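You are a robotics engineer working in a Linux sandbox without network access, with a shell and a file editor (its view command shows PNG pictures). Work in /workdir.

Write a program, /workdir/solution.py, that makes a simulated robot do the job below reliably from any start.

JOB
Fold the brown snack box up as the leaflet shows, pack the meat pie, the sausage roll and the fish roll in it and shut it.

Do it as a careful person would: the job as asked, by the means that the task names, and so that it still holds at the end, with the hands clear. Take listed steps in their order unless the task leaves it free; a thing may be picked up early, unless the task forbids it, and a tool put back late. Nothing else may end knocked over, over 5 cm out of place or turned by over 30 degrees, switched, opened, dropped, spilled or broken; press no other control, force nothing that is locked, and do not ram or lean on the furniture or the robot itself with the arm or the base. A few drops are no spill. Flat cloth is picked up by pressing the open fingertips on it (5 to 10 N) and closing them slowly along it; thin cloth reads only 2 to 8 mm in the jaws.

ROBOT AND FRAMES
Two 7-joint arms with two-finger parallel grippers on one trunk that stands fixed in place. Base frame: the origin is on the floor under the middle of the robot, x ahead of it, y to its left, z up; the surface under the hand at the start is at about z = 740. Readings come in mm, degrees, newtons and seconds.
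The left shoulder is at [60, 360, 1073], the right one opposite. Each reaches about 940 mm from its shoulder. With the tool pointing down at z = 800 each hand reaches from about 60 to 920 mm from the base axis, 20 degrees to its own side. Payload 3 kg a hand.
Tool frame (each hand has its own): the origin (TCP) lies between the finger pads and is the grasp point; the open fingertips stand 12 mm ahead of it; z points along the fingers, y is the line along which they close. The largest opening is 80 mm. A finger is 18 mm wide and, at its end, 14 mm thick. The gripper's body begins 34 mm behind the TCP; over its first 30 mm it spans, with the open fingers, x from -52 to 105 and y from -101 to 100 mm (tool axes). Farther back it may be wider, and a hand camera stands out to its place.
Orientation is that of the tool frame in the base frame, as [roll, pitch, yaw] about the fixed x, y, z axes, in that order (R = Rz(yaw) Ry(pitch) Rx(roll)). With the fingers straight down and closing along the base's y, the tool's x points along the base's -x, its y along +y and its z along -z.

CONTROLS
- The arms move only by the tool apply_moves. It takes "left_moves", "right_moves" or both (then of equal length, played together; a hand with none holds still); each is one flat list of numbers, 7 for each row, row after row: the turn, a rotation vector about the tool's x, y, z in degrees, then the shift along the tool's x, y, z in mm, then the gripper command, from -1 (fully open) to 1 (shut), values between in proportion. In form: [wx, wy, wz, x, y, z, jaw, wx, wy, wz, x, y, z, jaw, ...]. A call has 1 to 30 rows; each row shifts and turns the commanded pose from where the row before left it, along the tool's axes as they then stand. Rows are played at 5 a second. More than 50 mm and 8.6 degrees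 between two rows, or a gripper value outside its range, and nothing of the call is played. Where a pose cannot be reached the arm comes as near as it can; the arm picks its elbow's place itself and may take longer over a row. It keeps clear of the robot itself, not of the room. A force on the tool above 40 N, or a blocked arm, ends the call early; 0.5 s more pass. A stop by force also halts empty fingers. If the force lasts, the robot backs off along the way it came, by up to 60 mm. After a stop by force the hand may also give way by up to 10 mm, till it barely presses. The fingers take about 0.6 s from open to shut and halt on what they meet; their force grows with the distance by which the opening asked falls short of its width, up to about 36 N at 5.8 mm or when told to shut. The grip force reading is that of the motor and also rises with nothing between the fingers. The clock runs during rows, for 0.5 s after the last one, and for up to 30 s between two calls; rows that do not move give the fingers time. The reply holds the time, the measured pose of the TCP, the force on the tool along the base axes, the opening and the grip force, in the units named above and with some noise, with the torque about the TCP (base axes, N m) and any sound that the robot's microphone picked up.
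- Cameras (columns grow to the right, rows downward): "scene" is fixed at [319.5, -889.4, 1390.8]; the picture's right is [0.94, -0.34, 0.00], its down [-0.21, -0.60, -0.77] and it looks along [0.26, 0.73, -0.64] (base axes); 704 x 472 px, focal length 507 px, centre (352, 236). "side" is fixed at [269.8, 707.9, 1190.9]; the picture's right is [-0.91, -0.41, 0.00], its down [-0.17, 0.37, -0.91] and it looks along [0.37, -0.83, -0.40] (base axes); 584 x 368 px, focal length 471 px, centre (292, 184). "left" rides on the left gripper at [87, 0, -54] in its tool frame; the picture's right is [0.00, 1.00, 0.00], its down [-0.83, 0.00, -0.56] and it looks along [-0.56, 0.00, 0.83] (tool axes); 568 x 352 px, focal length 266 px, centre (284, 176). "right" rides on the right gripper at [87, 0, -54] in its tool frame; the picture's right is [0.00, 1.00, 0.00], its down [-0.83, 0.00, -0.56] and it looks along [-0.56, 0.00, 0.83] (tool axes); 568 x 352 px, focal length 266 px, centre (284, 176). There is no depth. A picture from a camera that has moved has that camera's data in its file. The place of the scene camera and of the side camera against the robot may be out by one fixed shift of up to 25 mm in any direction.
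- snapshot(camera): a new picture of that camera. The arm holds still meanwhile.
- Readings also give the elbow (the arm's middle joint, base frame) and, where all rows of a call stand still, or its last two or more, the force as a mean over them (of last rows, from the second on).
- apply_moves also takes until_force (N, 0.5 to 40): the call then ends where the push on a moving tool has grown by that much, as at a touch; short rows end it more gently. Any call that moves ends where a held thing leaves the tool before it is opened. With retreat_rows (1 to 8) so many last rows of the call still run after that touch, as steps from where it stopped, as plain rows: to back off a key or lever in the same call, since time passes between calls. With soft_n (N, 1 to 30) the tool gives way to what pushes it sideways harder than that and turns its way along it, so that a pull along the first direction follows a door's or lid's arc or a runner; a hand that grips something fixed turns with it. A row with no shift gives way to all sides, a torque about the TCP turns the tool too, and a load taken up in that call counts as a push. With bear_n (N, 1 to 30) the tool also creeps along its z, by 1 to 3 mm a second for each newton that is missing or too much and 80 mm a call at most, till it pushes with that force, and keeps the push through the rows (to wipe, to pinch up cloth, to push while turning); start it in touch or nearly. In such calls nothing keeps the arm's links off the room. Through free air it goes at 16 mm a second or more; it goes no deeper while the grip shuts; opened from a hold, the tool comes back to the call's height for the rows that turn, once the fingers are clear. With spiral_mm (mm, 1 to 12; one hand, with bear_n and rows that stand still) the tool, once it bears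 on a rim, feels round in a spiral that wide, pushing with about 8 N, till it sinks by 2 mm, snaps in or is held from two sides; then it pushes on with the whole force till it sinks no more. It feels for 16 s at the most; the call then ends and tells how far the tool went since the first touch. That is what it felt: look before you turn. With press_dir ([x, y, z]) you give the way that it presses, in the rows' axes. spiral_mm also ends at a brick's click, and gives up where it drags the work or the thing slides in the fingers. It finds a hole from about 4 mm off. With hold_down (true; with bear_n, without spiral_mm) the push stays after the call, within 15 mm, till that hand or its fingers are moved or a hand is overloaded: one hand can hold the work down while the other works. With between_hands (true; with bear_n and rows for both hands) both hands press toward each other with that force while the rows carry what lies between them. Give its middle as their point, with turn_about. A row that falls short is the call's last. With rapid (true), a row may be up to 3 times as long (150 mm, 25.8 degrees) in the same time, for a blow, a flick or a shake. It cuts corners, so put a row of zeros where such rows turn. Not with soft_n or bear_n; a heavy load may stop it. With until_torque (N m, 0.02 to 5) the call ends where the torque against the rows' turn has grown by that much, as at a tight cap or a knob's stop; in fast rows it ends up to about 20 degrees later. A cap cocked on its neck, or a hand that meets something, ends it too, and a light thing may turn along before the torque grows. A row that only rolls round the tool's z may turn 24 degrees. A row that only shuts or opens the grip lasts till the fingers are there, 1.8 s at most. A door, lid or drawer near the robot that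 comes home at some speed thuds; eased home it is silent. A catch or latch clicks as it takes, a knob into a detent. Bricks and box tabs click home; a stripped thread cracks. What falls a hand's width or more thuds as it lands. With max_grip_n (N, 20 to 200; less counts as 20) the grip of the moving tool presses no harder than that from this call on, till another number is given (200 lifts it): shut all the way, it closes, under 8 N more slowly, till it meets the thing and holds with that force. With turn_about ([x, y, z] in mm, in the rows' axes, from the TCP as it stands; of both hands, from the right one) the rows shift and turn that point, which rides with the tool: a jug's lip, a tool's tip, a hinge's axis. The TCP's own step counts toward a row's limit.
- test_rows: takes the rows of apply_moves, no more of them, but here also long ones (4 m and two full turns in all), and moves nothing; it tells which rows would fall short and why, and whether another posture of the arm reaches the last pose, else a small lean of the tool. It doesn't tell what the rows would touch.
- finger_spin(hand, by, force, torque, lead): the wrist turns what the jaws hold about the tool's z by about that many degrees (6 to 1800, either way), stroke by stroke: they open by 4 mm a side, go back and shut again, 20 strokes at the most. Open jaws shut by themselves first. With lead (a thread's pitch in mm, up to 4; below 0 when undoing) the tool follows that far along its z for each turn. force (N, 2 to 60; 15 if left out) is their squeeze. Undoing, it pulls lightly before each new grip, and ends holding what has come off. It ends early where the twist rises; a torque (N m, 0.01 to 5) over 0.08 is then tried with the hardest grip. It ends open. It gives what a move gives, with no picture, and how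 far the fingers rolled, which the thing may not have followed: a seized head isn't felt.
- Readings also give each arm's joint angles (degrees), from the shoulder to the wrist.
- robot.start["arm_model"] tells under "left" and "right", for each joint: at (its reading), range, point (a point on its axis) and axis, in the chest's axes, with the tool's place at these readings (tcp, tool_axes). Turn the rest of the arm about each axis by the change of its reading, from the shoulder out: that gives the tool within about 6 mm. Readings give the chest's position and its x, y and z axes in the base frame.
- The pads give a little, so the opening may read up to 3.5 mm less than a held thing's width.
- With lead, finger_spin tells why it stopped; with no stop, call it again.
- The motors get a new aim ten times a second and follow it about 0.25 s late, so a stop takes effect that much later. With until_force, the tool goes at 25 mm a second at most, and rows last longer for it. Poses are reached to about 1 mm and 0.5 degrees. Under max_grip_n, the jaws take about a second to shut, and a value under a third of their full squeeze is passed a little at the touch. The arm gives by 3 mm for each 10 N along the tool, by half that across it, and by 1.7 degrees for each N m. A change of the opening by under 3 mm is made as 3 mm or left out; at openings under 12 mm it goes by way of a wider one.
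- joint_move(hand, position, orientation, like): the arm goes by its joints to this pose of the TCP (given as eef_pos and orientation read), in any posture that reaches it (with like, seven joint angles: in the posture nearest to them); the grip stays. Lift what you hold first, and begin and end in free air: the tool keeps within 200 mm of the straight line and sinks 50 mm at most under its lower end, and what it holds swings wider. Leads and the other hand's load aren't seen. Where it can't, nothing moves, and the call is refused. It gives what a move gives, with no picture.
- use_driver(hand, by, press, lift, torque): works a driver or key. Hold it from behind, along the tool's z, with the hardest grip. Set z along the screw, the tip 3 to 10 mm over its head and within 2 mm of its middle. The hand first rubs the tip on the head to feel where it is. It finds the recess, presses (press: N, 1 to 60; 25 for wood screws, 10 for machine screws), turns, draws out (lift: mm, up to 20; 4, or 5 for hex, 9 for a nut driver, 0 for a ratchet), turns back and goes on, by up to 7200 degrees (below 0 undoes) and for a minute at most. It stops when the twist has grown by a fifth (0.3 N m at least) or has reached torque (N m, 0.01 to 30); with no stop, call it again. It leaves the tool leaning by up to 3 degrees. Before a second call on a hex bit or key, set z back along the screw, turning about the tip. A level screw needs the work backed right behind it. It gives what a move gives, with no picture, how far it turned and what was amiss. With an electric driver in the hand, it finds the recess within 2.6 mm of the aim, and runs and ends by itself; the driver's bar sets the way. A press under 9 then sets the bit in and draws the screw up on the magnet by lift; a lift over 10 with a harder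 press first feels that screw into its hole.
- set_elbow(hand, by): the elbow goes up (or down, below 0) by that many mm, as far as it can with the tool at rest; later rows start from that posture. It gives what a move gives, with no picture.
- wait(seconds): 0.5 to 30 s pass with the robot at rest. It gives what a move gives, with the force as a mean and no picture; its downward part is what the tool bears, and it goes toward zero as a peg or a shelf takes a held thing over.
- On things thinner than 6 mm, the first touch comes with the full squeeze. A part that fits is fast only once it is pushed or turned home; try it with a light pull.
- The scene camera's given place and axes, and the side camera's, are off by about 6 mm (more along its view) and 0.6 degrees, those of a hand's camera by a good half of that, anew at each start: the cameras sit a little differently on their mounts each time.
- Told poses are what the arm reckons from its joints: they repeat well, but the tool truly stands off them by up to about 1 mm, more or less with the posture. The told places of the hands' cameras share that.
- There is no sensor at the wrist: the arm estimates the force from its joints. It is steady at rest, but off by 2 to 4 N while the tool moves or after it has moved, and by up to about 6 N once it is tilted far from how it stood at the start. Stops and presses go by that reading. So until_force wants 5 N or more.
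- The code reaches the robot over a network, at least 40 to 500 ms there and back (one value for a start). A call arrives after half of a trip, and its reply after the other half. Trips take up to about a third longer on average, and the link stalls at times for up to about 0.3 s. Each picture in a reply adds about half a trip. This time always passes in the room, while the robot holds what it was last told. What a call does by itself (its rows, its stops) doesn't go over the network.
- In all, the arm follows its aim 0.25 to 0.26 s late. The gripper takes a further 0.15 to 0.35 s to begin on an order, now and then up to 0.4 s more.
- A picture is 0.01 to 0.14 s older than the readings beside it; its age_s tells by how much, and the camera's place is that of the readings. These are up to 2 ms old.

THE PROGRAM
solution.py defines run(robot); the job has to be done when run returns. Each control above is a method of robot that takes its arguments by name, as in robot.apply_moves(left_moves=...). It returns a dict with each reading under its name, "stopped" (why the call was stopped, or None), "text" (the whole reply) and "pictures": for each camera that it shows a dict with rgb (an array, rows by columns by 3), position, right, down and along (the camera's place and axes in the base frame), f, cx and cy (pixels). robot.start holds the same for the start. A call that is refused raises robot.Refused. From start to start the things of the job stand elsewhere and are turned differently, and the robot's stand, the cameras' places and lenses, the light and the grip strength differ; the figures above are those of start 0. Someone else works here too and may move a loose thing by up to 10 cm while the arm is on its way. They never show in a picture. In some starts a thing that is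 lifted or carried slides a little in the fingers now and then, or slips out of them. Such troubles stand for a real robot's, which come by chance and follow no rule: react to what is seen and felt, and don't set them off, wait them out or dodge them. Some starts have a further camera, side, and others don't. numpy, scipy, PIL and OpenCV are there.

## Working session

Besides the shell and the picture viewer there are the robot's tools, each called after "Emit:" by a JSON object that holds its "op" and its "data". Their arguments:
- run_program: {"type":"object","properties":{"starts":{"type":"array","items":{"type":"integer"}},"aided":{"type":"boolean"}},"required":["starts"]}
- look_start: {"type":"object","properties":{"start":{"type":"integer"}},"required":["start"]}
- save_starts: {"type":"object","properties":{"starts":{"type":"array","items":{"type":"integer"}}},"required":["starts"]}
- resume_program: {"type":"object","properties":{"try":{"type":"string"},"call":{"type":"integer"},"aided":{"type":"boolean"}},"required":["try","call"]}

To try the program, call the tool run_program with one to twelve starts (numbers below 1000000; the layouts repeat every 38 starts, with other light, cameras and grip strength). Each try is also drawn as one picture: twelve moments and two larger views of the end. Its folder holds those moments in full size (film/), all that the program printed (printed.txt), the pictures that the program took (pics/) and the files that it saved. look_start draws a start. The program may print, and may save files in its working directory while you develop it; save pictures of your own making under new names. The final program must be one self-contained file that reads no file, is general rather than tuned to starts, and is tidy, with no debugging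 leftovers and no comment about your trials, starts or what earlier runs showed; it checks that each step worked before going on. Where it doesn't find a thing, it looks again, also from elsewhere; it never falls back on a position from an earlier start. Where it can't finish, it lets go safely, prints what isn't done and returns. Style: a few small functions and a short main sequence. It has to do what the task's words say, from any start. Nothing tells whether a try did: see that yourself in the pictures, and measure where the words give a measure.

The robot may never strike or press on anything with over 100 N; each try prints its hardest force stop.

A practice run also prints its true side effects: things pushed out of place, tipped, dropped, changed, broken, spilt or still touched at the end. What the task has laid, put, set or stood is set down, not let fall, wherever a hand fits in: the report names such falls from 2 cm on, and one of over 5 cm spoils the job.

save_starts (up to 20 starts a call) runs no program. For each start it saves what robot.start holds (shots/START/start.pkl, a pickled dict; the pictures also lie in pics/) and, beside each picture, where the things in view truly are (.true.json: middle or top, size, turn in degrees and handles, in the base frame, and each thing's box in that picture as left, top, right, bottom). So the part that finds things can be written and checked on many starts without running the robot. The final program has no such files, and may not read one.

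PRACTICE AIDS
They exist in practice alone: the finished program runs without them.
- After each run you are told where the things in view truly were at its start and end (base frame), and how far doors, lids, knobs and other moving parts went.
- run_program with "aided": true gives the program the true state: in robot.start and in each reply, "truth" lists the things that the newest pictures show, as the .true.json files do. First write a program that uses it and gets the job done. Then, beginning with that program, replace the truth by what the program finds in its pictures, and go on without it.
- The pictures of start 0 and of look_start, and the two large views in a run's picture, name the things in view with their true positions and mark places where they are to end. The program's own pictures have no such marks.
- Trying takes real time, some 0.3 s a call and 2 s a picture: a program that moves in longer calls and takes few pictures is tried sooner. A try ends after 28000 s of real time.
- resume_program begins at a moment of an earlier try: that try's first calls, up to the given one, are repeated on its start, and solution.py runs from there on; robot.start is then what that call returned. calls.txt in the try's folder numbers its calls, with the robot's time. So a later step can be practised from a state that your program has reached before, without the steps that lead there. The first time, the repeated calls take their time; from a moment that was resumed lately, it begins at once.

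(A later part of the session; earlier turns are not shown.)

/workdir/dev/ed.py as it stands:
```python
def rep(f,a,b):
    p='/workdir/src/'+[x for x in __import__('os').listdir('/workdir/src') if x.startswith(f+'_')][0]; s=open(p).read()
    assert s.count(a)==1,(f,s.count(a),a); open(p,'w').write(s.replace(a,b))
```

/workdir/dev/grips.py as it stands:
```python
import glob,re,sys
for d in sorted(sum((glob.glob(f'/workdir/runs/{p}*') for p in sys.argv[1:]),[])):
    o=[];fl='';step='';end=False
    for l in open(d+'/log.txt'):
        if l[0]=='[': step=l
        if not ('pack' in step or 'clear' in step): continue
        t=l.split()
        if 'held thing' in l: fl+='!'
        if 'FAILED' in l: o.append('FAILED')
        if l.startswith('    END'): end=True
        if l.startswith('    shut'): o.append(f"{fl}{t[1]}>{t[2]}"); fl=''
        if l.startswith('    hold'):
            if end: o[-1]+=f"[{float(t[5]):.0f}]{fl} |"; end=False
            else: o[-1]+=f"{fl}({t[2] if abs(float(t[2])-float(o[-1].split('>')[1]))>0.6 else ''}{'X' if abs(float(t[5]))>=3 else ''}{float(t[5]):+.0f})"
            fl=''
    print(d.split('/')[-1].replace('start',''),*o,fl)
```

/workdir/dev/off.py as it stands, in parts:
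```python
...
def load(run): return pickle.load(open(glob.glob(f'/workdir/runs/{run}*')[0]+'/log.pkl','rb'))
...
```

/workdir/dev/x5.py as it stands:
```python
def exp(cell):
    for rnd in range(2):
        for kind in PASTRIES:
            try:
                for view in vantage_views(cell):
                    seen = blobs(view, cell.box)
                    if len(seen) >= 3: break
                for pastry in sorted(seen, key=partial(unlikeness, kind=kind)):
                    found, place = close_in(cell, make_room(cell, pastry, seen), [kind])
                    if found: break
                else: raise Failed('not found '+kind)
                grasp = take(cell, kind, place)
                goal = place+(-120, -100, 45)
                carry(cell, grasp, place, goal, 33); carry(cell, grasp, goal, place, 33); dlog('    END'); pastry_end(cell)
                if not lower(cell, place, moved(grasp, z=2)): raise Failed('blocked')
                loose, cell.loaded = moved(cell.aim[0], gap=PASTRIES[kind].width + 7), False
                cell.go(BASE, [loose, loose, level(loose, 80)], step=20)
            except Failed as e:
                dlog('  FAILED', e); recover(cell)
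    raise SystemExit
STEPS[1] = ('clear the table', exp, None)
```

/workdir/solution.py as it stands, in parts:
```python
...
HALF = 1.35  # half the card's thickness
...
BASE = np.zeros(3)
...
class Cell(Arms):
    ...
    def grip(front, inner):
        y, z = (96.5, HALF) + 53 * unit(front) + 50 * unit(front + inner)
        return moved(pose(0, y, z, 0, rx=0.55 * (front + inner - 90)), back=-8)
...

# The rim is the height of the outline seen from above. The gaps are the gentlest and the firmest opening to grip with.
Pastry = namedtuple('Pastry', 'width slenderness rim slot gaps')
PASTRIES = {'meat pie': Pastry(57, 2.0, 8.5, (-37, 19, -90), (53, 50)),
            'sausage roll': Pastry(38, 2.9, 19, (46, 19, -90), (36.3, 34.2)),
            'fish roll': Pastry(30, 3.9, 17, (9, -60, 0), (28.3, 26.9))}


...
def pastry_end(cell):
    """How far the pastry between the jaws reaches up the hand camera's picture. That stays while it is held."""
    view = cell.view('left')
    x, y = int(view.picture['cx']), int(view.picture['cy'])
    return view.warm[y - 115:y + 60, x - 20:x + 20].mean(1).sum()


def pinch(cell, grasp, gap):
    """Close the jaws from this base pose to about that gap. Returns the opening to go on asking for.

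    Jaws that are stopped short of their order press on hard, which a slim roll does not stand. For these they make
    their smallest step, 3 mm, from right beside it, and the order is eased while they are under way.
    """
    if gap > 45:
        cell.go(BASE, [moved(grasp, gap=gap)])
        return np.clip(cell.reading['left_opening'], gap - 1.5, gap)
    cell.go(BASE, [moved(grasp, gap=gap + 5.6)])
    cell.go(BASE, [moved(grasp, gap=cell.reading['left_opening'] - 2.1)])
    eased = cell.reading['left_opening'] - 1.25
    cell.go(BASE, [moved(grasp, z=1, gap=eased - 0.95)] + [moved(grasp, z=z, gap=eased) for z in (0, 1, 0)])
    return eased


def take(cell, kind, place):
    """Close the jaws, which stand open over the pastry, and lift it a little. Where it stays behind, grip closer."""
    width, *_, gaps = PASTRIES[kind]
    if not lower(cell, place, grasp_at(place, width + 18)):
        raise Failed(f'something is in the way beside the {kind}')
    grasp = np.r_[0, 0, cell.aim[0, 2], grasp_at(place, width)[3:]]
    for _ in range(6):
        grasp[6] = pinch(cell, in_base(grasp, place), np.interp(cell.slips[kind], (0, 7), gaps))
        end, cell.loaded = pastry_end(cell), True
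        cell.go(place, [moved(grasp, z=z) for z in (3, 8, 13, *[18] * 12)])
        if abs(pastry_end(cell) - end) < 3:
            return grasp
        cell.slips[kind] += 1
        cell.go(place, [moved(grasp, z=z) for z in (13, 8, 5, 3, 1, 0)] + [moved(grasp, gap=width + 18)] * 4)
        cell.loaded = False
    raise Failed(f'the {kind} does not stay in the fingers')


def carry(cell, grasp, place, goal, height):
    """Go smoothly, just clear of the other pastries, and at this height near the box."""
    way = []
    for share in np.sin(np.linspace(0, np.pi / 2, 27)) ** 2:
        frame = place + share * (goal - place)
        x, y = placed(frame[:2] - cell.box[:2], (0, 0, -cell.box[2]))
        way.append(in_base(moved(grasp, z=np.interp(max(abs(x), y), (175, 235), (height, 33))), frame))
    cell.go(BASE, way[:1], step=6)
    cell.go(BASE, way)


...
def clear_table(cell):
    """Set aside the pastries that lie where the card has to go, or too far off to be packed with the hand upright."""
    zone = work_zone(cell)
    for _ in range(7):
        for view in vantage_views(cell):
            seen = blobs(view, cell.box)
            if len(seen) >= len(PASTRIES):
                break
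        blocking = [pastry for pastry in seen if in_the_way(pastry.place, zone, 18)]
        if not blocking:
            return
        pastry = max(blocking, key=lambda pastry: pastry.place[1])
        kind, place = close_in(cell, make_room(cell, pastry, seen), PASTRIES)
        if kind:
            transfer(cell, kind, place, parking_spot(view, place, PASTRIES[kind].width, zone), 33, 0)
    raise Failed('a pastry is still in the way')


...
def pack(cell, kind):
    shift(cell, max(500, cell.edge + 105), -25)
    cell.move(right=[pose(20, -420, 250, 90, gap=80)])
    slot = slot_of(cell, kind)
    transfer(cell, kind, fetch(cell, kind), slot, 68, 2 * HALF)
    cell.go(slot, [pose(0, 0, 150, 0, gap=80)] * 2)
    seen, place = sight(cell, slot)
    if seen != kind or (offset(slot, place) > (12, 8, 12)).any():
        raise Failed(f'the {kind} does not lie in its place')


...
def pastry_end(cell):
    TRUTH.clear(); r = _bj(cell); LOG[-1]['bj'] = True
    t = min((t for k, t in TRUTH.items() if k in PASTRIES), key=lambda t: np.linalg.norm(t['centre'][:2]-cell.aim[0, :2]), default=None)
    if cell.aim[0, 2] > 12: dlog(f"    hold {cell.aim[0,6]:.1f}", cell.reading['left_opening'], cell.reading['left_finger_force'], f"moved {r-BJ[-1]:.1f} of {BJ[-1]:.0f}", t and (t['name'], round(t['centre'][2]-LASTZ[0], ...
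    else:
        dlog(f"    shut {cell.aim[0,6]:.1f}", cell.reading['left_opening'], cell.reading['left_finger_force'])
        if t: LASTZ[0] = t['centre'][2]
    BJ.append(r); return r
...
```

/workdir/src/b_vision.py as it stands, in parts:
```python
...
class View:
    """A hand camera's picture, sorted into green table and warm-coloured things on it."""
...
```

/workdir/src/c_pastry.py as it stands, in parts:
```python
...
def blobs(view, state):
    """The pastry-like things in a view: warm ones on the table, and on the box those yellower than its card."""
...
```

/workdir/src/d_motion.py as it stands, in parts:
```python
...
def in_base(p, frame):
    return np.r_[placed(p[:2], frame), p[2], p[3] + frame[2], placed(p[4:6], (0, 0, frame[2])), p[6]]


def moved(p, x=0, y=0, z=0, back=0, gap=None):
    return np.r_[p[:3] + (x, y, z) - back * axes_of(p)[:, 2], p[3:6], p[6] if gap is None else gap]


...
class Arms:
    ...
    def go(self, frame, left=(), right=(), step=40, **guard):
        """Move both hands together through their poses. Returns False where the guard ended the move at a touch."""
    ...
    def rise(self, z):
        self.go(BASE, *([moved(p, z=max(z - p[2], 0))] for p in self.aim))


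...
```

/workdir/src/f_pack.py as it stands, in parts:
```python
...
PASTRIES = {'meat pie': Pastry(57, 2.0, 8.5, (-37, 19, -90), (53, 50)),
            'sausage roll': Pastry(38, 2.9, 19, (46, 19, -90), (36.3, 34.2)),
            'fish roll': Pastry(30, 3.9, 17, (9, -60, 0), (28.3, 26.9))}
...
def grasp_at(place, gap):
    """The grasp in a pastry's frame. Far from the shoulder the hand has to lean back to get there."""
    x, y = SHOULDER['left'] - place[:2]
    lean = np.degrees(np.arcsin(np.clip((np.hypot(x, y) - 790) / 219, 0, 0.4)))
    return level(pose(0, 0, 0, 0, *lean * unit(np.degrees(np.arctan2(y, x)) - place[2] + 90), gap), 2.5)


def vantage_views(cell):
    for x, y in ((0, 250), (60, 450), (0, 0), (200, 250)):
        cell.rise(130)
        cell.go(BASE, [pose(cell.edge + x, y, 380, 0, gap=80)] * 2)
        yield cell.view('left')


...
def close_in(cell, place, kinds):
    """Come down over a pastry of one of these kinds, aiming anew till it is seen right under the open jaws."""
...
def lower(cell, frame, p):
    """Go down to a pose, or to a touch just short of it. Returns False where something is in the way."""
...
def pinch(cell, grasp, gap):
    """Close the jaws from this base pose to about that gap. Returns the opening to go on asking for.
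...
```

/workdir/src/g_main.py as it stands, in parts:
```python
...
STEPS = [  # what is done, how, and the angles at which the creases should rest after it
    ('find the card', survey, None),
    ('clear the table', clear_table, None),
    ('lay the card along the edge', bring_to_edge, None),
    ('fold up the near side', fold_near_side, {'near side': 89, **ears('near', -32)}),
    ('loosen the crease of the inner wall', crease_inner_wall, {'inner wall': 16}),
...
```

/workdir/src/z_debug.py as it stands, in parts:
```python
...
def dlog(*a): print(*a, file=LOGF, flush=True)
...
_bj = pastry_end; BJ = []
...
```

```bash
cd /workdir; python dev/grips.py 116_
```

```text
116_0 !53.0>51.2(+0)[-0] | 37.6>36.3(X+5) 37.4>37.6(X+28) 37.4>36.3(+2)[13] | 29.8>28.4(+1)[5] | !53.0>52.1(+0)[-0] | 36.8>35.3(X+4) 37.0>35.6(X+4) 36.8>35.3(+2)[12] | 29.8>28.4(+0)[6] | 
116_11 53.0>52.4(53.6X+24) !52.6>52.6(X+6) 52.1>52.2!(+1)[-1] | 37.8>36.5(X+4) 37.4>35.9(X+3) 37.0>37.0(X+27) 37.0>35.3(X+4) 36.5>36.5(X+26) 36.4>35.0(X+4) FAILED 29.8>28.3(+1)[8] | 52.1>52.2!(+1)[-1] | 35.8>34.4(+1)[12] | 29.8>28.5(X-14) 29.1>27.9(X-17) 29.8>28.5(X-16) 29.4>29.4(X+6) 29.4>27.9(X-15) 28.6>27.6(X-16) FAILED 
116_23 !53.0>52.5(X+25) !52.6>52.8(X-23) !52.1>52.3(+0)[-0] | 37.8>36.4(X+4) 37.2>37.2(X+30) 37.0>35.4(X+4) 36.1>35.1(+3)[13] | 29.4>29.6(X+26) 29.4>27.8(+0)[3] | !52.1>45.0!(51.2X+26) !51.7>51.5(+0)[-0] | 36.5>35.1(+1)[12] | 29.6>28.1(+0)[3] | 
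116_36 !53.0>52.9(+1)[0] | 37.6>36.3(X+3) 37.1>37.0(X+28) 36.8>35.4(+2)[13] | 29.9>28.5(+0)[7] | !53.0>53.1(+1)[-0] | 36.8>35.4(X+4) 37.1>35.9(-0)[2] | 29.6>29.4(X+24) 29.1>27.6(-0)[6] | 
116_5 53.0>53.6(+1)[-0] | 37.9>36.1(X+3) 37.1>35.7(+3)[11] | 29.6>28.1(+0)[3] | 53.0>53.6(+0)[-0] | 37.9>36.5(X+4) 37.1>36.9(X+12) 36.8>35.3(+3)[12] | 29.9>28.5(+0)[4] | 
116_9 53.0>53.4(+1)[-0] | 37.8>36.3(X+5) 37.1>35.7(X+3) 36.9>36.3(X+4) 36.5>36.0(X+3) 36.9>36.9(X+29) 35.6>34.2(+1)[13] | 29.4>28.2(-0)[6] | 53.0>53.4(+1)[-0] | 35.6>35.4(36.0X+13) 35.6>33.9(+3)[12] | 29.6>28.2(+0)[9] | 
```

```bash
cd /workdir; grep -E "hold|shut|END|sight z=4" runs/116_start36/log.txt | head -60; python - <<'EOF'
import pickle,numpy as np,cv2
L=pickle.load(open('/workdir/runs/116_start36/log.pkl','rb'))[0]
B=[l for l in L if l.get('bj')]
for l in B[:14]:
    print(round(l['clock'],1), l['aim'][0].round(1), {k:{a:b for a,b in t.items() if a not in('name','box','size')} for k,t in l['truth'].items() if k in('sausage roll','fish roll') and np.linalg.norm(np.array(t['centre'][:2])-l['aim'][0,:2])<30})
im=[l['picture']['rgb'][:, 134:434] for l in B[7:13]]
cv2.imwrite('/workdir/dev/t.png',np.vstack([np.hstack(im[:3]),np.hstack(im[3:])])[...,::-1])
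EOF
```

```text
  [40] sight z=42 meat pie [511.3 125.1 -42.1] off [0.  0.3 0.5] err [0.1 0.3] -0
    shut 53.0 52.9 1.7
    hold 52.9 52.9 1.3 moved 0.8 of 85 ('meat pie', 18.0)
    END
    hold 52.9 52.9 1.5 moved 0.0 of 86 ('meat pie', 33.0)
  [77] sight z=42 sausage roll [655.  133.  -59.3] off [0.2 0.2 0. ] err [0.5 0.9] -0
    shut 37.6 36.3 1.6
    hold 37.6 36.3 1.0 moved 3.4 of 86 ('sausage roll', 16.0)
    shut 37.1 37.0 0.0
    hold 37.1 37.0 0.1 moved 27.5 of 84 ('sausage roll', 0.0)
    shut 36.8 35.4 1.2
    hold 36.8 35.4 0.8 moved 2.0 of 86 ('sausage roll', 16.0)
    END
    hold 36.8 35.9 2.4 moved 13.2 of 88 ('sausage roll', 24.0)
  [140] sight z=42 fish roll [752.4 388.5   3.6] off [0.2 0.  0.1] err [ 0.4 -0.5] -0
    shut 29.9 28.5 1.7
    hold 29.9 28.8 1.7 moved 0.4 of 108 ('fish roll', 17.0)
    END
    hold 29.9 29.0 3.0 moved 7.0 of 108 ('fish roll', 28.0)
  [178] sight z=42 meat pie [511.6 125.7 -42.9] off [0.3 0.1 0.3] err [0.7 0.2] -1
    shut 53.0 53.1 1.1
    hold 53.0 52.9 1.1 moved 0.7 of 87 ('meat pie', 17.0)
    END
    hold 53.0 52.9 1.1 moved -0.1 of 87 ('meat pie', 32.0)
  [215] sight z=42 sausage roll [655.9 133.3 -59.2] off [0.8 0.2 0. ] err [1.  0.4] -0
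    shut 36.8 35.4 1.7
    hold 36.8 35.4 1.3 moved 3.8 of 86 ('sausage roll', 16.0)
    shut 37.1 35.9 1.4
    hold 37.1 35.9 1.3 moved -0.2 of 86 ('sausage roll', 18.0)
    END
    hold 37.1 35.9 1.5 moved 2.3 of 86 ('sausage roll', 31.0)
  [265] sight z=42 fish roll [752.5 389.1   3.6] off [0.3 0.4 0. ] err [0.5 0. ] -0
    shut 29.6 29.4 0.0
    hold 29.6 29.4 0.1 moved 23.9 of 107 ('fish roll', 0.0)
    shut 29.1 27.6 1.3
    hold 29.1 27.8 1.6 moved -0.1 of 108 ('fish roll', 18.0)
    END
    hold 29.1 27.8 1.7 moved 5.9 of 108 ('fish roll', 30.0)
44.8 [511.5 125.3   2.5 -42.6   0.    0.   53. ] {}
48.6 [511.5 125.3  20.5 -42.6   0.    0.   52.9] {}
63.0 [511.5 125.3  35.5 -42.6   0.    0.   52.9] {}
83.0 [654.7 133.1   2.5 -59.3   0.    0.   37.6] {'sausage roll': {'centre': [655.0, 134.0, 753.0], 'yaw': 120.0, 'tilt': 0, 'foot_top_z': [740.0, 767.0]}}
86.8 [654.7 133.1  20.5 -59.3   0.    0.   37.6] {'sausage roll': {'centre': [655.0, 133.0, 769.0], 'yaw': 120.0, 'tilt': 0, 'foot_top_z': [755.0, 782.0]}}
94.5 [654.7 133.1   2.5 -59.3   0.    0.   37.2] {'sausage roll': {'centre': [655.0, 133.0, 753.0], 'yaw': 120.0, 'tilt': 0, 'foot_top_z': [740.0, 767.0]}}
98.2 [654.7 133.1  20.5 -59.3   0.    0.   37.2] {'sausage roll': {'centre': [655.0, 133.0, 753.0], 'yaw': 120.0, 'tilt': 0, 'foot_top_z': [740.0, 767.0]}}
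105.2 [654.7 133.1   2.5 -59.3   0.    0.   36.8] {'sausage roll': {'centre': [655.0, 134.0, 753.0], 'yaw': 120.0, 'tilt': 0, 'foot_top_z': [740.0, 767.0]}}
109.0 [654.7 133.1  20.5 -59.3   0.    0.   36.8] {'sausage roll': {'centre': [654.0, 134.0, 769.0], 'yaw': 120.0, 'tilt': 0, 'foot_top_z': [756.0, 783.0]}}
123.2 [654.7 133.1  35.5 -59.3   0.    0.   36.8] {'sausage roll': {'centre': [655.0, 133.0, 777.0], 'yaw': 121.0, 'tilt': 0, 'foot_top_z': [763.0, 790.0]}}
146.8 [752.2 388.5   2.5   3.6   0.    0.   29.8] {'fish roll': {'centre': [752.0, 390.0, 752.0], 'yaw': 4.0, 'tilt': 0, 'foot_top_z': [740.0, 765.0]}}
150.6 [752.2 388.5  20.5   3.6   0.    0.   29.8] {'fish roll': {'centre': [752.0, 389.0, 769.0], 'yaw': 4.0, 'tilt': 0, 'foot_top_z': [757.0, 782.0]}}
164.8 [752.2 388.5  35.5   3.6   0.    0.   29.8] {'fish roll': {'centre': [752.0, 389.0, 780.0], 'yaw': 4.0, 'tilt': 0, 'foot_top_z': [767.0, 793.0]}}
183.2 [511.9 125.6   2.5 -42.6   0.    0.   53. ] {}
```

View /workdir/dev/t.png

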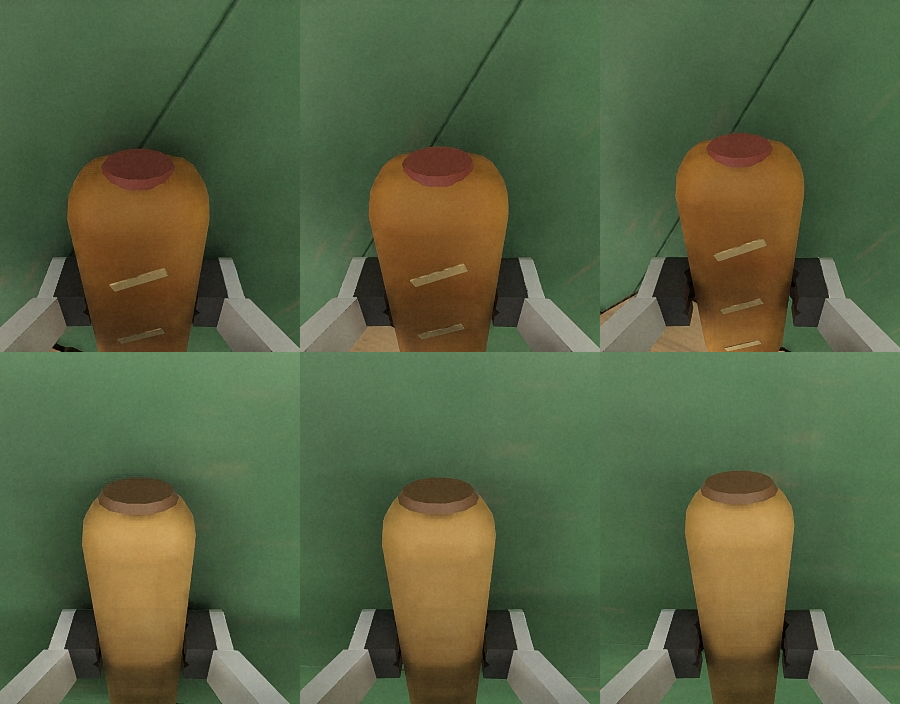

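```bash
cd /workdir; python - <<'EOF'
import pickle,numpy as np,cv2
L=pickle.load(open('/workdir/runs/116_start11/log.pkl','rb'))[0]
B=[l for l in L if l.get('bj')]
for l in B[-12:]:
    print(round(l['clock'],1), l['aim'][0].round(1), {k:{a:b for a,b in t.items() if a not in('name','box','size')} for k,t in l['truth'].items() if k in('sausage roll','fish roll') and np.linalg.norm(np.array(t['centre'][:2])-l['aim'][0,:2])<30})
im=[l['picture']['rgb'][:, 134:434] for l in B[-12:-9]]
cv2.imwrite('/workdir/dev/t.png',np.hstack(im[:3])[...,::-1])
EOF
cat > dev/x12.py <<'EOF'
def exp(cell):
    for mode in (0, 1):
        for kind in list(PASTRIES)[1:]:
            for _ in range(3):
                for view in vantage_views(cell):
                    seen = blobs(view, cell.box)
                    if len(seen) >= 3: break
                found, place = close_in(cell, min(seen, key=partial(unlikeness, kind=kind)).place, [kind])
                if found: break
            w, *_, gaps = PASTRIES[kind]
            lower(cell, place, grasp_at(place, w+18))
            grasp = np.r_[0, 0, cell.aim[0, 2], grasp_at(place, w)[3:]]
            for _ in range(4):
                grasp[6] = pinch(cell, in_base(grasp, place), gaps[0])
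                if cell.reading['left_opening'] < grasp[6]-0.7: break
                dlog('T event', grasp[6], cell.reading['left_opening'])
                cell.go(place, [moved(grasp, gap=w+18)]*4)
            o = [f"{grasp[6]:.1f}>{cell.reading['left_opening']}"]
            if mode: grasp[6] = cell.reading['left_opening']-0.5
            e0 = _bj(cell)
            for k in range(9):
                cell.go(place, [moved(grasp, z=z) for z in ([6, 12, 18]*(k == 0)+[19, 18]*9)[:18]])
                TRUTH.clear(); e = _bj(cell)-e0; t = TRUTH.get(kind)
                o.append(f"{cell.reading['left_opening']}/{cell.reading['left_finger_force']:.1f}:{e:.0f}({t['foot_top_z'][0]-758:.0f})" if t else '?')
            dlog('T', mode, kind[:4], *o)
            cell.go(place, [moved(grasp, z=z) for z in (13, 8, 5, 3, 1, 0)] + [moved(grasp, gap=w + 18)] * 4)
            cell.rise(130)
    raise SystemExit
STEPS[1] = ('clear the table', exp, None)
EOF
python mk.py extra=dev/x12.py
```

```text
334.1 [640.4 338.1   2.5 -31.5   0.    0.   29.8] {'fish roll': {'centre': [640.0, 338.0, 752.0], 'yaw': 148.0, 'tilt': 0, 'foot_top_z': [740.0, 765.0]}}
338.0 [640.4 338.1  20.5 -31.5   0.    0.   29.8] {'fish roll': {'centre': [640.0, 338.0, 768.0], 'yaw': 148.0, 'tilt': 0, 'foot_top_z': [755.0, 781.0]}}
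345.5 [640.4 338.1   2.5 -31.5   0.    0.   29.2] {'fish roll': {'centre': [640.0, 338.0, 752.0], 'yaw': 148.0, 'tilt': 0, 'foot_top_z': [740.0, 765.0]}}
349.5 [640.4 338.1  20.5 -31.5   0.    0.   29.2] {'fish roll': {'centre': [640.0, 338.0, 769.0], 'yaw': 148.0, 'tilt': 0, 'foot_top_z': [757.0, 782.0]}}
356.9 [640.4 338.1   2.5 -31.5   0.    0.   29.8] {'fish roll': {'centre': [641.0, 338.0, 752.0], 'yaw': 148.0, 'tilt': 0, 'foot_top_z': [740.0, 765.0]}}
360.9 [640.4 338.1  20.5 -31.5   0.    0.   29.8] {'fish roll': {'centre': [640.0, 338.0, 769.0], 'yaw': 148.0, 'tilt': 0, 'foot_top_z': [757.0, 782.0]}}
368.8 [640.4 338.1   2.5 -31.5   0.    0.   29.4] {'fish roll': {'centre': [640.0, 337.0, 752.0], 'yaw': 149.0, 'tilt': 0, 'foot_top_z': [740.0, 765.0]}}
372.8 [640.4 338.1  20.5 -31.5   0.    0.   29.4] {'fish roll': {'centre': [640.0, 337.0, 752.0], 'yaw': 148.0, 'tilt': 0, 'foot_top_z': [740.0, 765.0]}}
380.0 [640.4 338.1   2.5 -31.5   0.    0.   29.4] {'fish roll': {'centre': [641.0, 338.0, 753.0], 'yaw': 148.0, 'tilt': 0, 'foot_top_z': [740.0, 765.0]}}
384.0 [640.4 338.1  20.5 -31.5   0.    0.   29.4] {'fish roll': {'centre': [640.0, 338.0, 770.0], 'yaw': 148.0, 'tilt': 0, 'foot_top_z': [757.0, 782.0]}}
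391.4 [640.4 338.1   2.5 -31.5   0.    0.   28.6] {'fish roll': {'centre': [641.0, 338.0, 753.0], 'yaw': 148.0, 'tilt': 0, 'foot_top_z': [740.0, 765.0]}}
395.4 [640.4 338.1  20.5 -31.5   0.    0.   28.6] {'fish roll': {'centre': [640.0, 337.0, 769.0], 'yaw': 148.0, 'tilt': 0, 'foot_top_z': [756.0, 781.0]}}
1283 lines
```

View /workdir/dev/t.png

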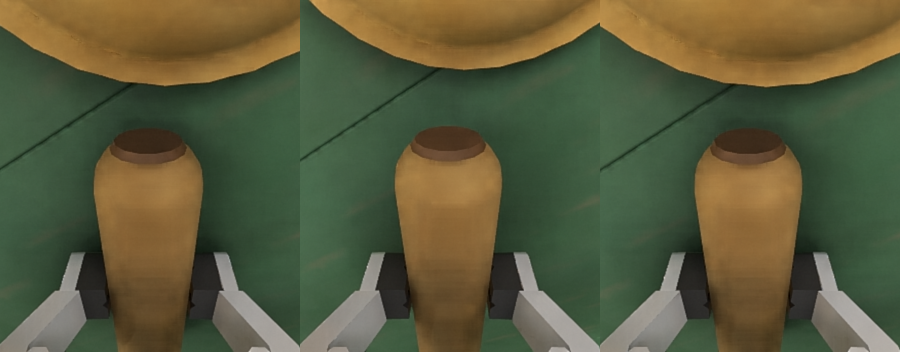

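Emit:
{"op": "run_program", "data": {"starts": [36,23,9], "aided": true}}

```text
start 36: the program ran to its end; ended at 279 s after 162 calls; force stops 0; side effects: none; picture: runs/117_start36/film.png
truly, at the start (base frame, mm): brown snack box middle [660.0, -168.0, 741.0], turned 163.0 degrees; meat pie middle [511.0, 125.0, 753.0], turned 138.0 degrees; brown snack box inside top [660.0, -170.0, 743.0], turned 163.0 degrees; sausage roll middle [654.0, 133.0, 753.0], turned 121.0 degrees; fish roll middle [752.0, 389.0, 752.0], turned 4.0 degrees; brown snack box back wall middle [625.0, -286.0, 741.0], turned to -0.0 degrees (shut 90.0, open 0.0); brown snack box right back ear middle [512.0, -252.0, 741.0], turned to 0.0 degrees (shut 90.0, open 0.0); brown snack box right side middle [547.0, -134.0, 741.0], turned to 0.0 degrees (shut 90.0, open 0.0); brown snack box left back ear middle [738.0, -319.0, 741.0], turned to 0.0 degrees (shut 90.0, open 0.0); brown snack box lid middle [591.0, -399.0, 741.0], turned to 0.0 degrees (shut 90.0, open 0.0); brown snack box left side middle [773.0, -202.0, 741.0], turned to 0.0 degrees (shut 90.0, open 0.0); brown snack box right lid wing middle [486.0, -372.0, 741.0], turned to 0.0 degrees (shut 90.0, open 0.0); brown snack box left lid wing middle [693.0, -433.0, 741.0], turned to 0.0 degrees (shut 90.0, open 0.0); brown snack box front wall middle [695.0, -50.0, 741.0], turned to -0.0 degrees (shut 90.0, open 0.0); brown snack box right front ear middle [582.0, -17.0, 741.0], turned to -0.0 degrees (shut 90.0, open 0.0); brown snack box wall top middle [704.0, -21.0, 741.0], turned to -0.0 degrees (shut 90.0, open 0.0)
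truly, at the end (base frame, mm): brown snack box middle [660.0, -168.0, 741.0], turned 163.0 degrees; meat pie middle [511.0, 125.0, 753.0], turned 138.0 degrees; brown snack box inside top [660.0, -170.0, 743.0], turned 163.0 degrees; sausage roll middle [742.0, 94.0, 753.0], turned 123.0 degrees; fish roll middle [752.0, 387.0, 752.0], turned 3.0 degrees; brown snack box lid middle [591.0, -399.0, 741.0], turned to 0.0 degrees (shut 90.0, open 0.0); brown snack box lid flap middle [558.0, -508.0, 741.0], turned to 0.0 degrees (shut 90.0, open 0.0); brown snack box right lid wing middle [486.0, -372.0, 741.0], turned to 0.0 degrees (shut 90.0, open 0.0); brown snack box left lid wing middle [693.0, -433.0, 741.0], turned to 0.0 degrees (shut 90.0, open 0.0); brown snack box back wall middle [625.0, -286.0, 741.0], turned to -0.0 degrees (shut 90.0, open 0.0); brown snack box right back ear middle [512.0, -252.0, 741.0], turned to 0.0 degrees (shut 90.0, open 0.0); brown snack box left back ear middle [738.0, -319.0, 741.0], turned to 0.0 degrees (shut 90.0, open 0.0); brown snack box right side middle [547.0, -134.0, 741.0], turned to 0.0 degrees (shut 90.0, open 0.0); brown snack box left side middle [773.0, -202.0, 741.0], turned to 0.0 degrees (shut 90.0, open 0.0); brown snack box inner wall middle [712.0, 7.0, 741.0], turned to -0.0 degrees (shut 90.0, open 0.0); brown snack box wall top middle [704.0, -21.0, 741.0], turned to -0.0 degrees (shut 90.0, open 0.0)
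truly, parts that move: brown snack box back wall turns from 90 (shut) to 0 (open) degrees: -0 at the start, -0 to -0 on the way, -0 at the end; brown snack box right back ear turns from 90 (shut) to 0 (open) degrees: 0 at the start, 0 to 0 on the way, 0 at the end; brown snack box right side turns from 90 (shut) to 0 (open) degrees: 0 at the start, 0 to 0 on the way, 0 at the end; brown snack box left back ear turns from 90 (shut) to 0 (open) degrees: 0 at the start, 0 to 0 on the way, 0 at the end; brown snack box lid turns from 90 (shut) to 0 (open) degrees: 0 at the start, 0 to 0 on the way, 0 at the end; brown snack box left side turns from 90 (shut) to 0 (open) degrees: 0 at the start, 0 to 0 on the way, 0 at the end; brown snack box right lid wing turns from 90 (shut) to 0 (open) degrees: 0 at the start, 0 to 0 on the way, 0 at the end; brown snack box left lid wing turns from 90 (shut) to 0 (open) degrees: 0 at the start, 0 to 0 on the way, 0 at the end

start 23: the program ran to its end; ended at 282 s after 161 calls; force stops 0; side effects: none; picture: runs/117_start23/film.png
truly, at the start (base frame, mm): brown snack box middle [655.0, -108.0, 741.0], turned 151.0 degrees; meat pie middle [614.0, 199.0, 753.0], turned -153.0 degrees; brown snack box inside top [654.0, -110.0, 743.0], turned 151.0 degrees; sausage roll middle [795.0, 225.0, 753.0], turned 126.0 degrees; fish roll middle [564.0, 325.0, 752.0], turned -168.0 degrees; brown snack box right back ear middle [493.0, -158.0, 741.0], turned to 0.0 degrees (shut 90.0, open 0.0); brown snack box back wall middle [596.0, -216.0, 741.0], turned to -0.0 degrees (shut 90.0, open 0.0); brown snack box right lid wing middle [442.0, -270.0, 741.0], turned to 0.0 degrees (shut 90.0, open 0.0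); brown snack box lid middle [538.0, -319.0, 741.0], turned to 0.0 degrees (shut 90.0, open 0.0); brown snack box right side middle [552.0, -51.0, 741.0], turned to 0.0 degrees (shut 90.0, open 0.0); brown snack box left back ear middle [699.0, -272.0, 741.0], turned to 0.0 degrees (shut 90.0, open 0.0); brown snack box left lid wing middle [631.0, -374.0, 741.0], turned to 0.0 degrees (shut 90.0, open 0.0); brown snack box lid flap middle [484.0, -418.0, 741.0], turned to 0.0 degrees (shut 90.0, open 0.0); brown snack box left side middle [759.0, -165.0, 741.0], turned to 0.0 degrees (shut 90.0, open 0.0); brown snack box right front ear middle [611.0, 56.0, 741.0], turned to -0.0 degrees (shut 90.0, open 0.0); brown snack box front wall middle [715.0, 0.0, 741.0], turned to -0.0 degrees (shut 90.0, open 0.0)
truly, at the end (base frame, mm): brown snack box middle [655.0, -108.0, 741.0], turned 151.0 degrees; meat pie middle [614.0, 199.0, 753.0], turned -153.0 degrees; brown snack box inside top [654.0, -110.0, 743.0], turned 151.0 degrees; sausage roll middle [716.0, 214.0, 753.0], turned 123.0 degrees; fish roll middle [565.0, 325.0, 752.0], turned -168.0 degrees; brown snack box lid middle [538.0, -319.0, 741.0], turned to 0.0 degrees (shut 90.0, open 0.0); brown snack box left lid wing middle [631.0, -374.0, 741.0], turned to 0.0 degrees (shut 90.0, open 0.0); brown snack box lid flap middle [484.0, -418.0, 741.0], turned to 0.0 degrees (shut 90.0, open 0.0); brown snack box back wall middle [596.0, -216.0, 741.0], turned to -0.0 degrees (shut 90.0, open 0.0); brown snack box left back ear middle [699.0, -272.0, 741.0], turned to 0.0 degrees (shut 90.0, open 0.0); brown snack box right lid wing middle [442.0, -270.0, 741.0], turned to 0.0 degrees (shut 90.0, open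 0.0); brown snack box right front ear middle [611.0, 56.0, 741.0], turned to -0.0 degrees (shut 90.0, open 0.0); brown snack box right back ear middle [493.0, -158.0, 741.0], turned to 0.0 degrees (shut 90.0, open 0.0); brown snack box left side middle [759.0, -165.0, 741.0], turned to 0.0 degrees (shut 90.0, open 0.0); brown snack box inner wall middle [743.0, 52.0, 741.0], turned to -0.0 degrees (shut 90.0, open 0.0); brown snack box wall top middle [729.0, 26.0, 741.0], turned to -0.0 degrees (shut 90.0, open 0.0)
truly, parts that move: brown snack box right back ear turns from 90 (shut) to 0 (open) degrees: 0 at the start, 0 to 0 on the way, 0 at the end; brown snack box back wall turns from 90 (shut) to 0 (open) degrees: -0 at the start, -0 to -0 on the way, -0 at the end; brown snack box right lid wing turns from 90 (shut) to 0 (open) degrees: 0 at the start, 0 to 0 on the way, 0 at the end; brown snack box lid turns from 90 (shut) to 0 (open) degrees: 0 at the start, 0 to 0 on the way, 0 at the end; brown snack box right side turns from 90 (shut) to 0 (open) degrees: 0 at the start, 0 to 0 on the way, 0 at the end; brown snack box left back ear turns from 90 (shut) to 0 (open) degrees: 0 at the start, 0 to 0 on the way, 0 at the end; brown snack box left lid wing turns from 90 (shut) to 0 (open) degrees: 0 at the start, 0 to 0 on the way, 0 at the end; brown snack box lid flap turns from 90 (shut) to 0 (open) degrees: 0 at the start, 0 to 0 on the way, 0 at the end

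start 9: the program ran to its end; ended at 284 s after 167 calls; force stops 0; side effects: none; picture: runs/117_start9/film.png
truly, at the start (base frame, mm): brown snack box middle [593.0, -34.0, 741.0], turned -176.0 degrees; meat pie middle [476.0, 369.0, 753.0], turned 4.0 degrees; brown snack box inside top [593.0, -36.0, 743.0], turned -176.0 degrees; sausage roll middle [702.0, 378.0, 753.0], turned -8.0 degrees; fish roll middle [612.0, 264.0, 752.0], turned 41.0 degrees; brown snack box left back ear middle [719.0, -149.0, 741.0], turned to 0.0 degrees (shut 90.0, open 0.0); brown snack box back wall middle [601.0, -157.0, 741.0], turned to -0.0 degrees (shut 90.0, open 0.0); brown snack box left side middle [711.0, -26.0, 741.0], turned to 0.0 degrees (shut 90.0, open 0.0); brown snack box left lid wing middle [717.0, -271.0, 741.0], turned to 0.0 degrees (shut 90.0, open 0.0); brown snack box lid middle [609.0, -275.0, 741.0], turned to 0.0 degrees (shut 90.0, open 0.0); brown snack box right back ear middle [483.0, -165.0, 741.0], turned to 0.0 degrees (shut 90.0, open 0.0); leaflet middle [952.0, -94.0, 873.0], turned -97.0 degrees; brown snack box right side middle [475.0, -42.0, 741.0], turned to 0.0 degrees (shut 90.0, open 0.0); brown snack box left front ear middle [702.0, 96.0, 741.0], turned to -0.0 degrees (shut 90.0, open 0.0); brown snack box front wall middle [584.0, 89.0, 741.0], turned to -0.0 degrees (shut 90.0, open 0.0); brown snack box inner wall middle [580.0, 148.0, 741.0], turned to -0.0 degrees (shut 90.0, open 0.0)
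truly, at the end (base frame, mm): brown snack box middle [593.0, -34.0, 741.0], turned -176.0 degrees; meat pie middle [476.0, 369.0, 753.0], turned 4.0 degrees; brown snack box inside top [593.0, -36.0, 743.0], turned -176.0 degrees; sausage roll middle [702.0, 381.0, 753.0], turned -8.0 degrees; fish roll middle [611.0, 265.0, 752.0], turned 41.0 degrees; brown snack box inner wall middle [580.0, 148.0, 741.0], turned to -0.0 degrees (shut 90.0, open 0.0); brown snack box wall top middle [582.0, 119.0, 741.0], turned to -0.0 degrees (shut 90.0, open 0.0); brown snack box front wall middle [584.0, 89.0, 741.0], turned to -0.0 degrees (shut 90.0, open 0.0); brown snack box lid middle [609.0, -275.0, 741.0], turned to 0.0 degrees (shut 90.0, open 0.0); brown snack box left front ear middle [702.0, 96.0, 741.0], turned to -0.0 degrees (shut 90.0, open 0.0); brown snack box right lid wing middle [502.0, -286.0, 741.0], turned to 0.0 degrees (shut 90.0, open 0.0); brown snack box lid flap middle [617.0, -388.0, 741.0], turned to 0.0 degrees (shut 90.0, open 0.0); brown snack box back wall middle [601.0, -157.0, 741.0], turned to -0.0 degrees (shut 90.0, open 0.0); brown snack box left lid wing middle [717.0, -271.0, 741.0], turned to 0.0 degrees (shut 90.0, open 0.0); brown snack box right front ear middle [467.0, 80.0, 741.0], turned to -0.0 degrees (shut 90.0, open 0.0); brown snack box right back ear middle [483.0, -165.0, 741.0], turned to 0.0 degrees (shut 90.0, open 0.0)
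truly, parts that move: brown snack box left back ear turns from 90 (shut) to 0 (open) degrees: 0 at the start, 0 to 0 on the way, 0 at the end; brown snack box back wall turns from 90 (shut) to 0 (open) degrees: -0 at the start, -0 to -0 on the way, -0 at the end; brown snack box left side turns from 90 (shut) to 0 (open) degrees: 0 at the start, 0 to 0 on the way, 0 at the end; brown snack box left lid wing turns from 90 (shut) to 0 (open) degrees: 0 at the start, 0 to 0 on the way, 0 at the end; brown snack box lid turns from 90 (shut) to 0 (open) degrees: 0 at the start, 0 to 0 on the way, 0 at the end; brown snack box right back ear turns from 90 (shut) to 0 (open) degrees: 0 at the start, 0 to 0 on the way, 0 at the end; brown snack box right side turns from 90 (shut) to 0 (open) degrees: 0 at the start, 0 to 0 on the way, 0 at the end; brown snack box left front ear turns from 90 (shut) to 0 (open) degrees: -0 at the start, -0 to -0 on the way, -0 at the end
```

```bash
cd /workdir; for d in runs/117_*; do echo $d; grep "^T " $d/log.txt; done
```

```text
runs/117_start23
T 0 saus 37.8>36.4 36.4/0.9:5(-2) 36.4/1.1:11(-7) 37.2/3.5:15(-9) 37.2/3.3:18(-10) 37.2/3.2:21(-12) 36.9/2.8:23(-14) 36.9/2.5:26(-15) 36.9/1.9:28(-17) 36.9/1.8:30(-18)
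T 0 fish 29.6>28.3 28.6/1.9:1(0) 28.6/1.6:0(-1) 28.6/1.9:0(-1) 28.6/2.2:0(-1) 28.6/1.7:0(-1) 28.6/1.8:1(-1) 28.6/2.7:0(-1) 28.6/1.9:0(-1) 28.6/1.7:0(-1)
T 1 saus 37.8>36.4 36.1/0.1:32(-18) 36.1/0.1:30(-18) 36.1/0.2:30(-18) 36.1/0.0:30(-18) 36.1/0.0:30(-18) 36.1/0.1:30(-18) 36.1/0.0:30(-18) 36.1/0.0:30(-18) 36.1/0.0:30(-18)
T 1 fish 29.6>28.3 28.1/2.4:2(-1) 28.1/2.2:4(-3) 27.8/1.6:4(-3) 27.8/1.1:5(-4) 27.8/1.5:5(-4) 28.1/1.9:6(-4) 28.1/2.3:7(-5) 28.1/2.0:9(-6) 27.8/1.7:9(-6)
runs/117_start36
T 0 saus 37.9>36.3 36.6/1.5:3(-2) 36.3/1.5:9(-6) 37.0/2.7:12(-8) 37.3/3.4:15(-10) 37.0/2.6:17(-11) 37.3/3.4:18(-12) 37.3/3.2:18(-12) 37.0/3.1:18(-12) 36.8/1.7:20(-14)
T 0 fish 29.4>28.3 28.3/1.8:0(0) 28.3/2.4:0(-2) 28.3/2.0:1(-1) 28.1/1.4:2(-2) 28.1/1.1:2(-2) 28.1/1.7:2(-2) 28.1/1.7:2(-2) 28.1/0.8:2(-2) 28.1/1.3:2(-2)
T 1 saus 37.9>36.3 36.3/2.7:19(-12) 35.9/1.3:21(-14) 35.9/1.4:21(-14) 35.9/1.8:21(-14) 35.9/1.4:21(-14) 35.9/1.4:21(-14) 35.6/0.9:21(-14) 35.9/1.7:21(-14) 36.1/1.8:23(-15)
T 1 fish 29.9>28.3 27.8/1.6:7(-4) 27.8/1.6:7(-5) 27.8/1.3:7(-5) 27.8/2.0:7(-5) 27.8/1.5:7(-5) 27.8/1.0:7(-5) 27.8/1.6:7(-5) 27.8/1.4:7(-5) 27.8/1.4:7(-5)
runs/117_start9
T 0 saus 37.8>36.3 36.3/0.7:6(-3) 36.9/3.7:11(-7) 37.2/3.3:14(-9) 37.2/3.4:16(-10) 36.9/3.5:18(-12) 36.6/1.6:21(-13) 36.6/2.1:23(-15) 36.6/2.3:26(-17) 36.3/0.7:27(-18)
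T event 29.35 29.1
T event 29.95 31.2
T event 29.95 31.2
T event 29.95 31.2
T 0 fish 29.9>48.0 30.0/0.1:25(-18) 30.0/0.0:25(-18) 30.0/0.0:25(-18) 30.0/0.0:25(-18) 30.0/0.1:25(-18) 30.0/0.0:25(-18) 30.0/0.0:25(-18) 30.0/0.0:25(-18) 30.0/0.0:25(-18)
T 1 saus 37.8>36.3 36.0/1.2:29(-18) 36.0/0.4:29(-18) 36.0/0.8:29(-18) 36.0/1.1:29(-18) 36.0/1.0:29(-18) 36.0/0.2:29(-18) 36.0/0.9:29(-18) 36.0/1.4:29(-18) 36.0/1.3:29(-18)
T 1 fish 29.6>27.9 27.9/0.2:25(-18) 27.9/0.0:24(-18) 27.9/0.0:25(-18) 27.9/0.0:25(-18) 27.9/0.0:25(-18) 27.9/0.0:25(-18) 27.9/0.1:25(-18) 27.9/0.1:25(-18) 27.9/0.0:25(-18)
```

```bash
cd /workdir; python - <<'EOF'
exec(open('/workdir/dev/ed.py').read())
rep('f', """# The rim is the height of the outline seen from above. The gaps are the gentlest and the firmest opening to grip with.
Pastry = namedtuple('Pastry', 'width slenderness rim slot gaps')
PASTRIES = {'meat pie': Pastry(57, 2.0, 8.5, (-37, 19, -90), (53, 50)),
            'sausage roll': Pastry(38, 2.9, 19, (46, 19, -90), (36.3, 34.2)),
            'fish roll': Pastry(30, 3.9, 17, (9, -60, 0), (28.3, 26.9))}
""", """# The rim is the height of the outline seen from above, the gaps are the gentlest and the firmest opening to grip with,
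# and the give is how far, in pixels of the hand's camera, it may settle in a sound grip.
Pastry = namedtuple('Pastry', 'width slenderness rim slot gaps give')
PASTRIES = {'meat pie': Pastry(57, 2.0, 8.5, (-37, 19, -90), (52.6, 50), 3),
            'sausage roll': Pastry(38, 2.9, 19, (46, 19, -90), (36.2, 34.2), 7),
            'fish roll': Pastry(30, 3.9, 17, (9, -60, 0), (28.3, 26.9), 5)}
""")
rep('f', """    return view.warm[y - 115:y + 60, x - 20:x + 20].mean(1).sum()""",
"""    strip = view.warm[y + 60:y - 115:-1, x - 20:x + 20].mean(1)
    return (strip * np.cumprod(ndimage.maximum_filter1d(strip, 5) > 0.2)).sum()""")
rep('f', """        cell.go(BASE, [moved(grasp, gap=gap)])
        return""", """        cell.go(BASE, [moved(grasp, gap=gap)] * 9)
        return""")
rep('f', "cell.reading['left_opening'] - 2.1)", "cell.reading['left_opening'] - 2.5)")
rep('f', "gap=eased - 0.95)", "gap=eased - 1.2)")
rep('f', "    width, *_, gaps = PASTRIES[kind]\n", "    width, *_, gaps, give = PASTRIES[kind]\n")
rep('f', """(3, 8, 13, *[18] * 12)])
        if abs(pastry_end(cell) - end) < 3:""", """(3, 8, 13, *[18] * 6)])
        if abs(pastry_end(cell) - end) < give:""")
rep('f', "np.pi / 2, 27)", "np.pi / 2, 20)")
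rep('f', "(height, 33)", "(height, 38)")
rep('f', """    cell.go(BASE, way[:1], step=6)
    cell.go(BASE, way)
""", """    cell.go(BASE, way, step=30)
""")
rep('f', "zone), 33, 0)", "zone), 38, 0)")
rep('f', "slot, 68, 2 * HALF)", "slot, 72, 2 * HALF)")
EOF
sed -i 's/goal, 33)/goal, 38)/; s/place, 33)/place, 38)/' dev/x5.py
grep -n "warm" src/b_vision.py
python mk.py final; python - <<'EOF'
import pickle,glob,numpy as np,sys
sys.path.insert(0,'/workdir')
import solution as S
from scipy import ndimage
def meas(l):
    v=S.View(l['hand'],l['picture'],l['mount']); x,y=int(v.picture['cx']),int(v.picture['cy'])
    strip=v.warm[y+60:y-115:-1,x-20:x+20].mean(1)
    return strip.sum(),(strip*np.cumprod(ndimage.maximum_filter1d(strip,5)>0.2)).sum()
n=0
for d in sorted(glob.glob('/workdir/runs/116_*')+glob.glob('/workdir/runs/111_*')+glob.glob('/workdir/runs/104_*')):
    L=pickle.load(open(d+'/log.pkl','rb'))[0]; B=[l for l in L if l.get('bj')]
    o=[]
    for a,b in zip(B,B[1:]):
        if a['aim'][0,2]<12 and 12<b['aim'][0,2]<30:
            n+=1
            ma,mb=meas(a),meas(b)
            if abs(ma[0]-ma[1])>1 or abs(mb[0]-mb[1])>1: o.append(f"{ma[0]:.0f}/{ma[1]:.0f}:{mb[0]-ma[0]:.0f}/{mb[1]-ma[1]:.0f}")
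    print(d[14:],*o)
print(n)
EOF
```

```text
6:    """A hand camera's picture, sorted into green table and warm-coloured things on it."""
14:        self.warm = (red - green > 0.03) & (red - blue > 0.11)
18:        self.votes = (self.warm * self.table - 1. * self.green).astype(np.float32)
100:    fits = (sample(view.warm, line[:, :-12]) > 0.9) & (sample(view.green, line[:, 12:]) > 0.9)
1160 lines
104_start0
104_start10
104_start11
104_start23
104_start36
104_start5
104_start8
104_start9
111_start0
111_start11
111_start23
111_start36
111_start5
111_start9
116_start0
116_start11 131/107:-14/2 132/107:-17/1 129/105:-16/1 128/106:6/22 128/106:-15/0 130/105:-16/2
116_start23
116_start36
116_start5
116_start9
191
```

```bash
cd /workdir; python mk.py
```

```text
1255 lines
```

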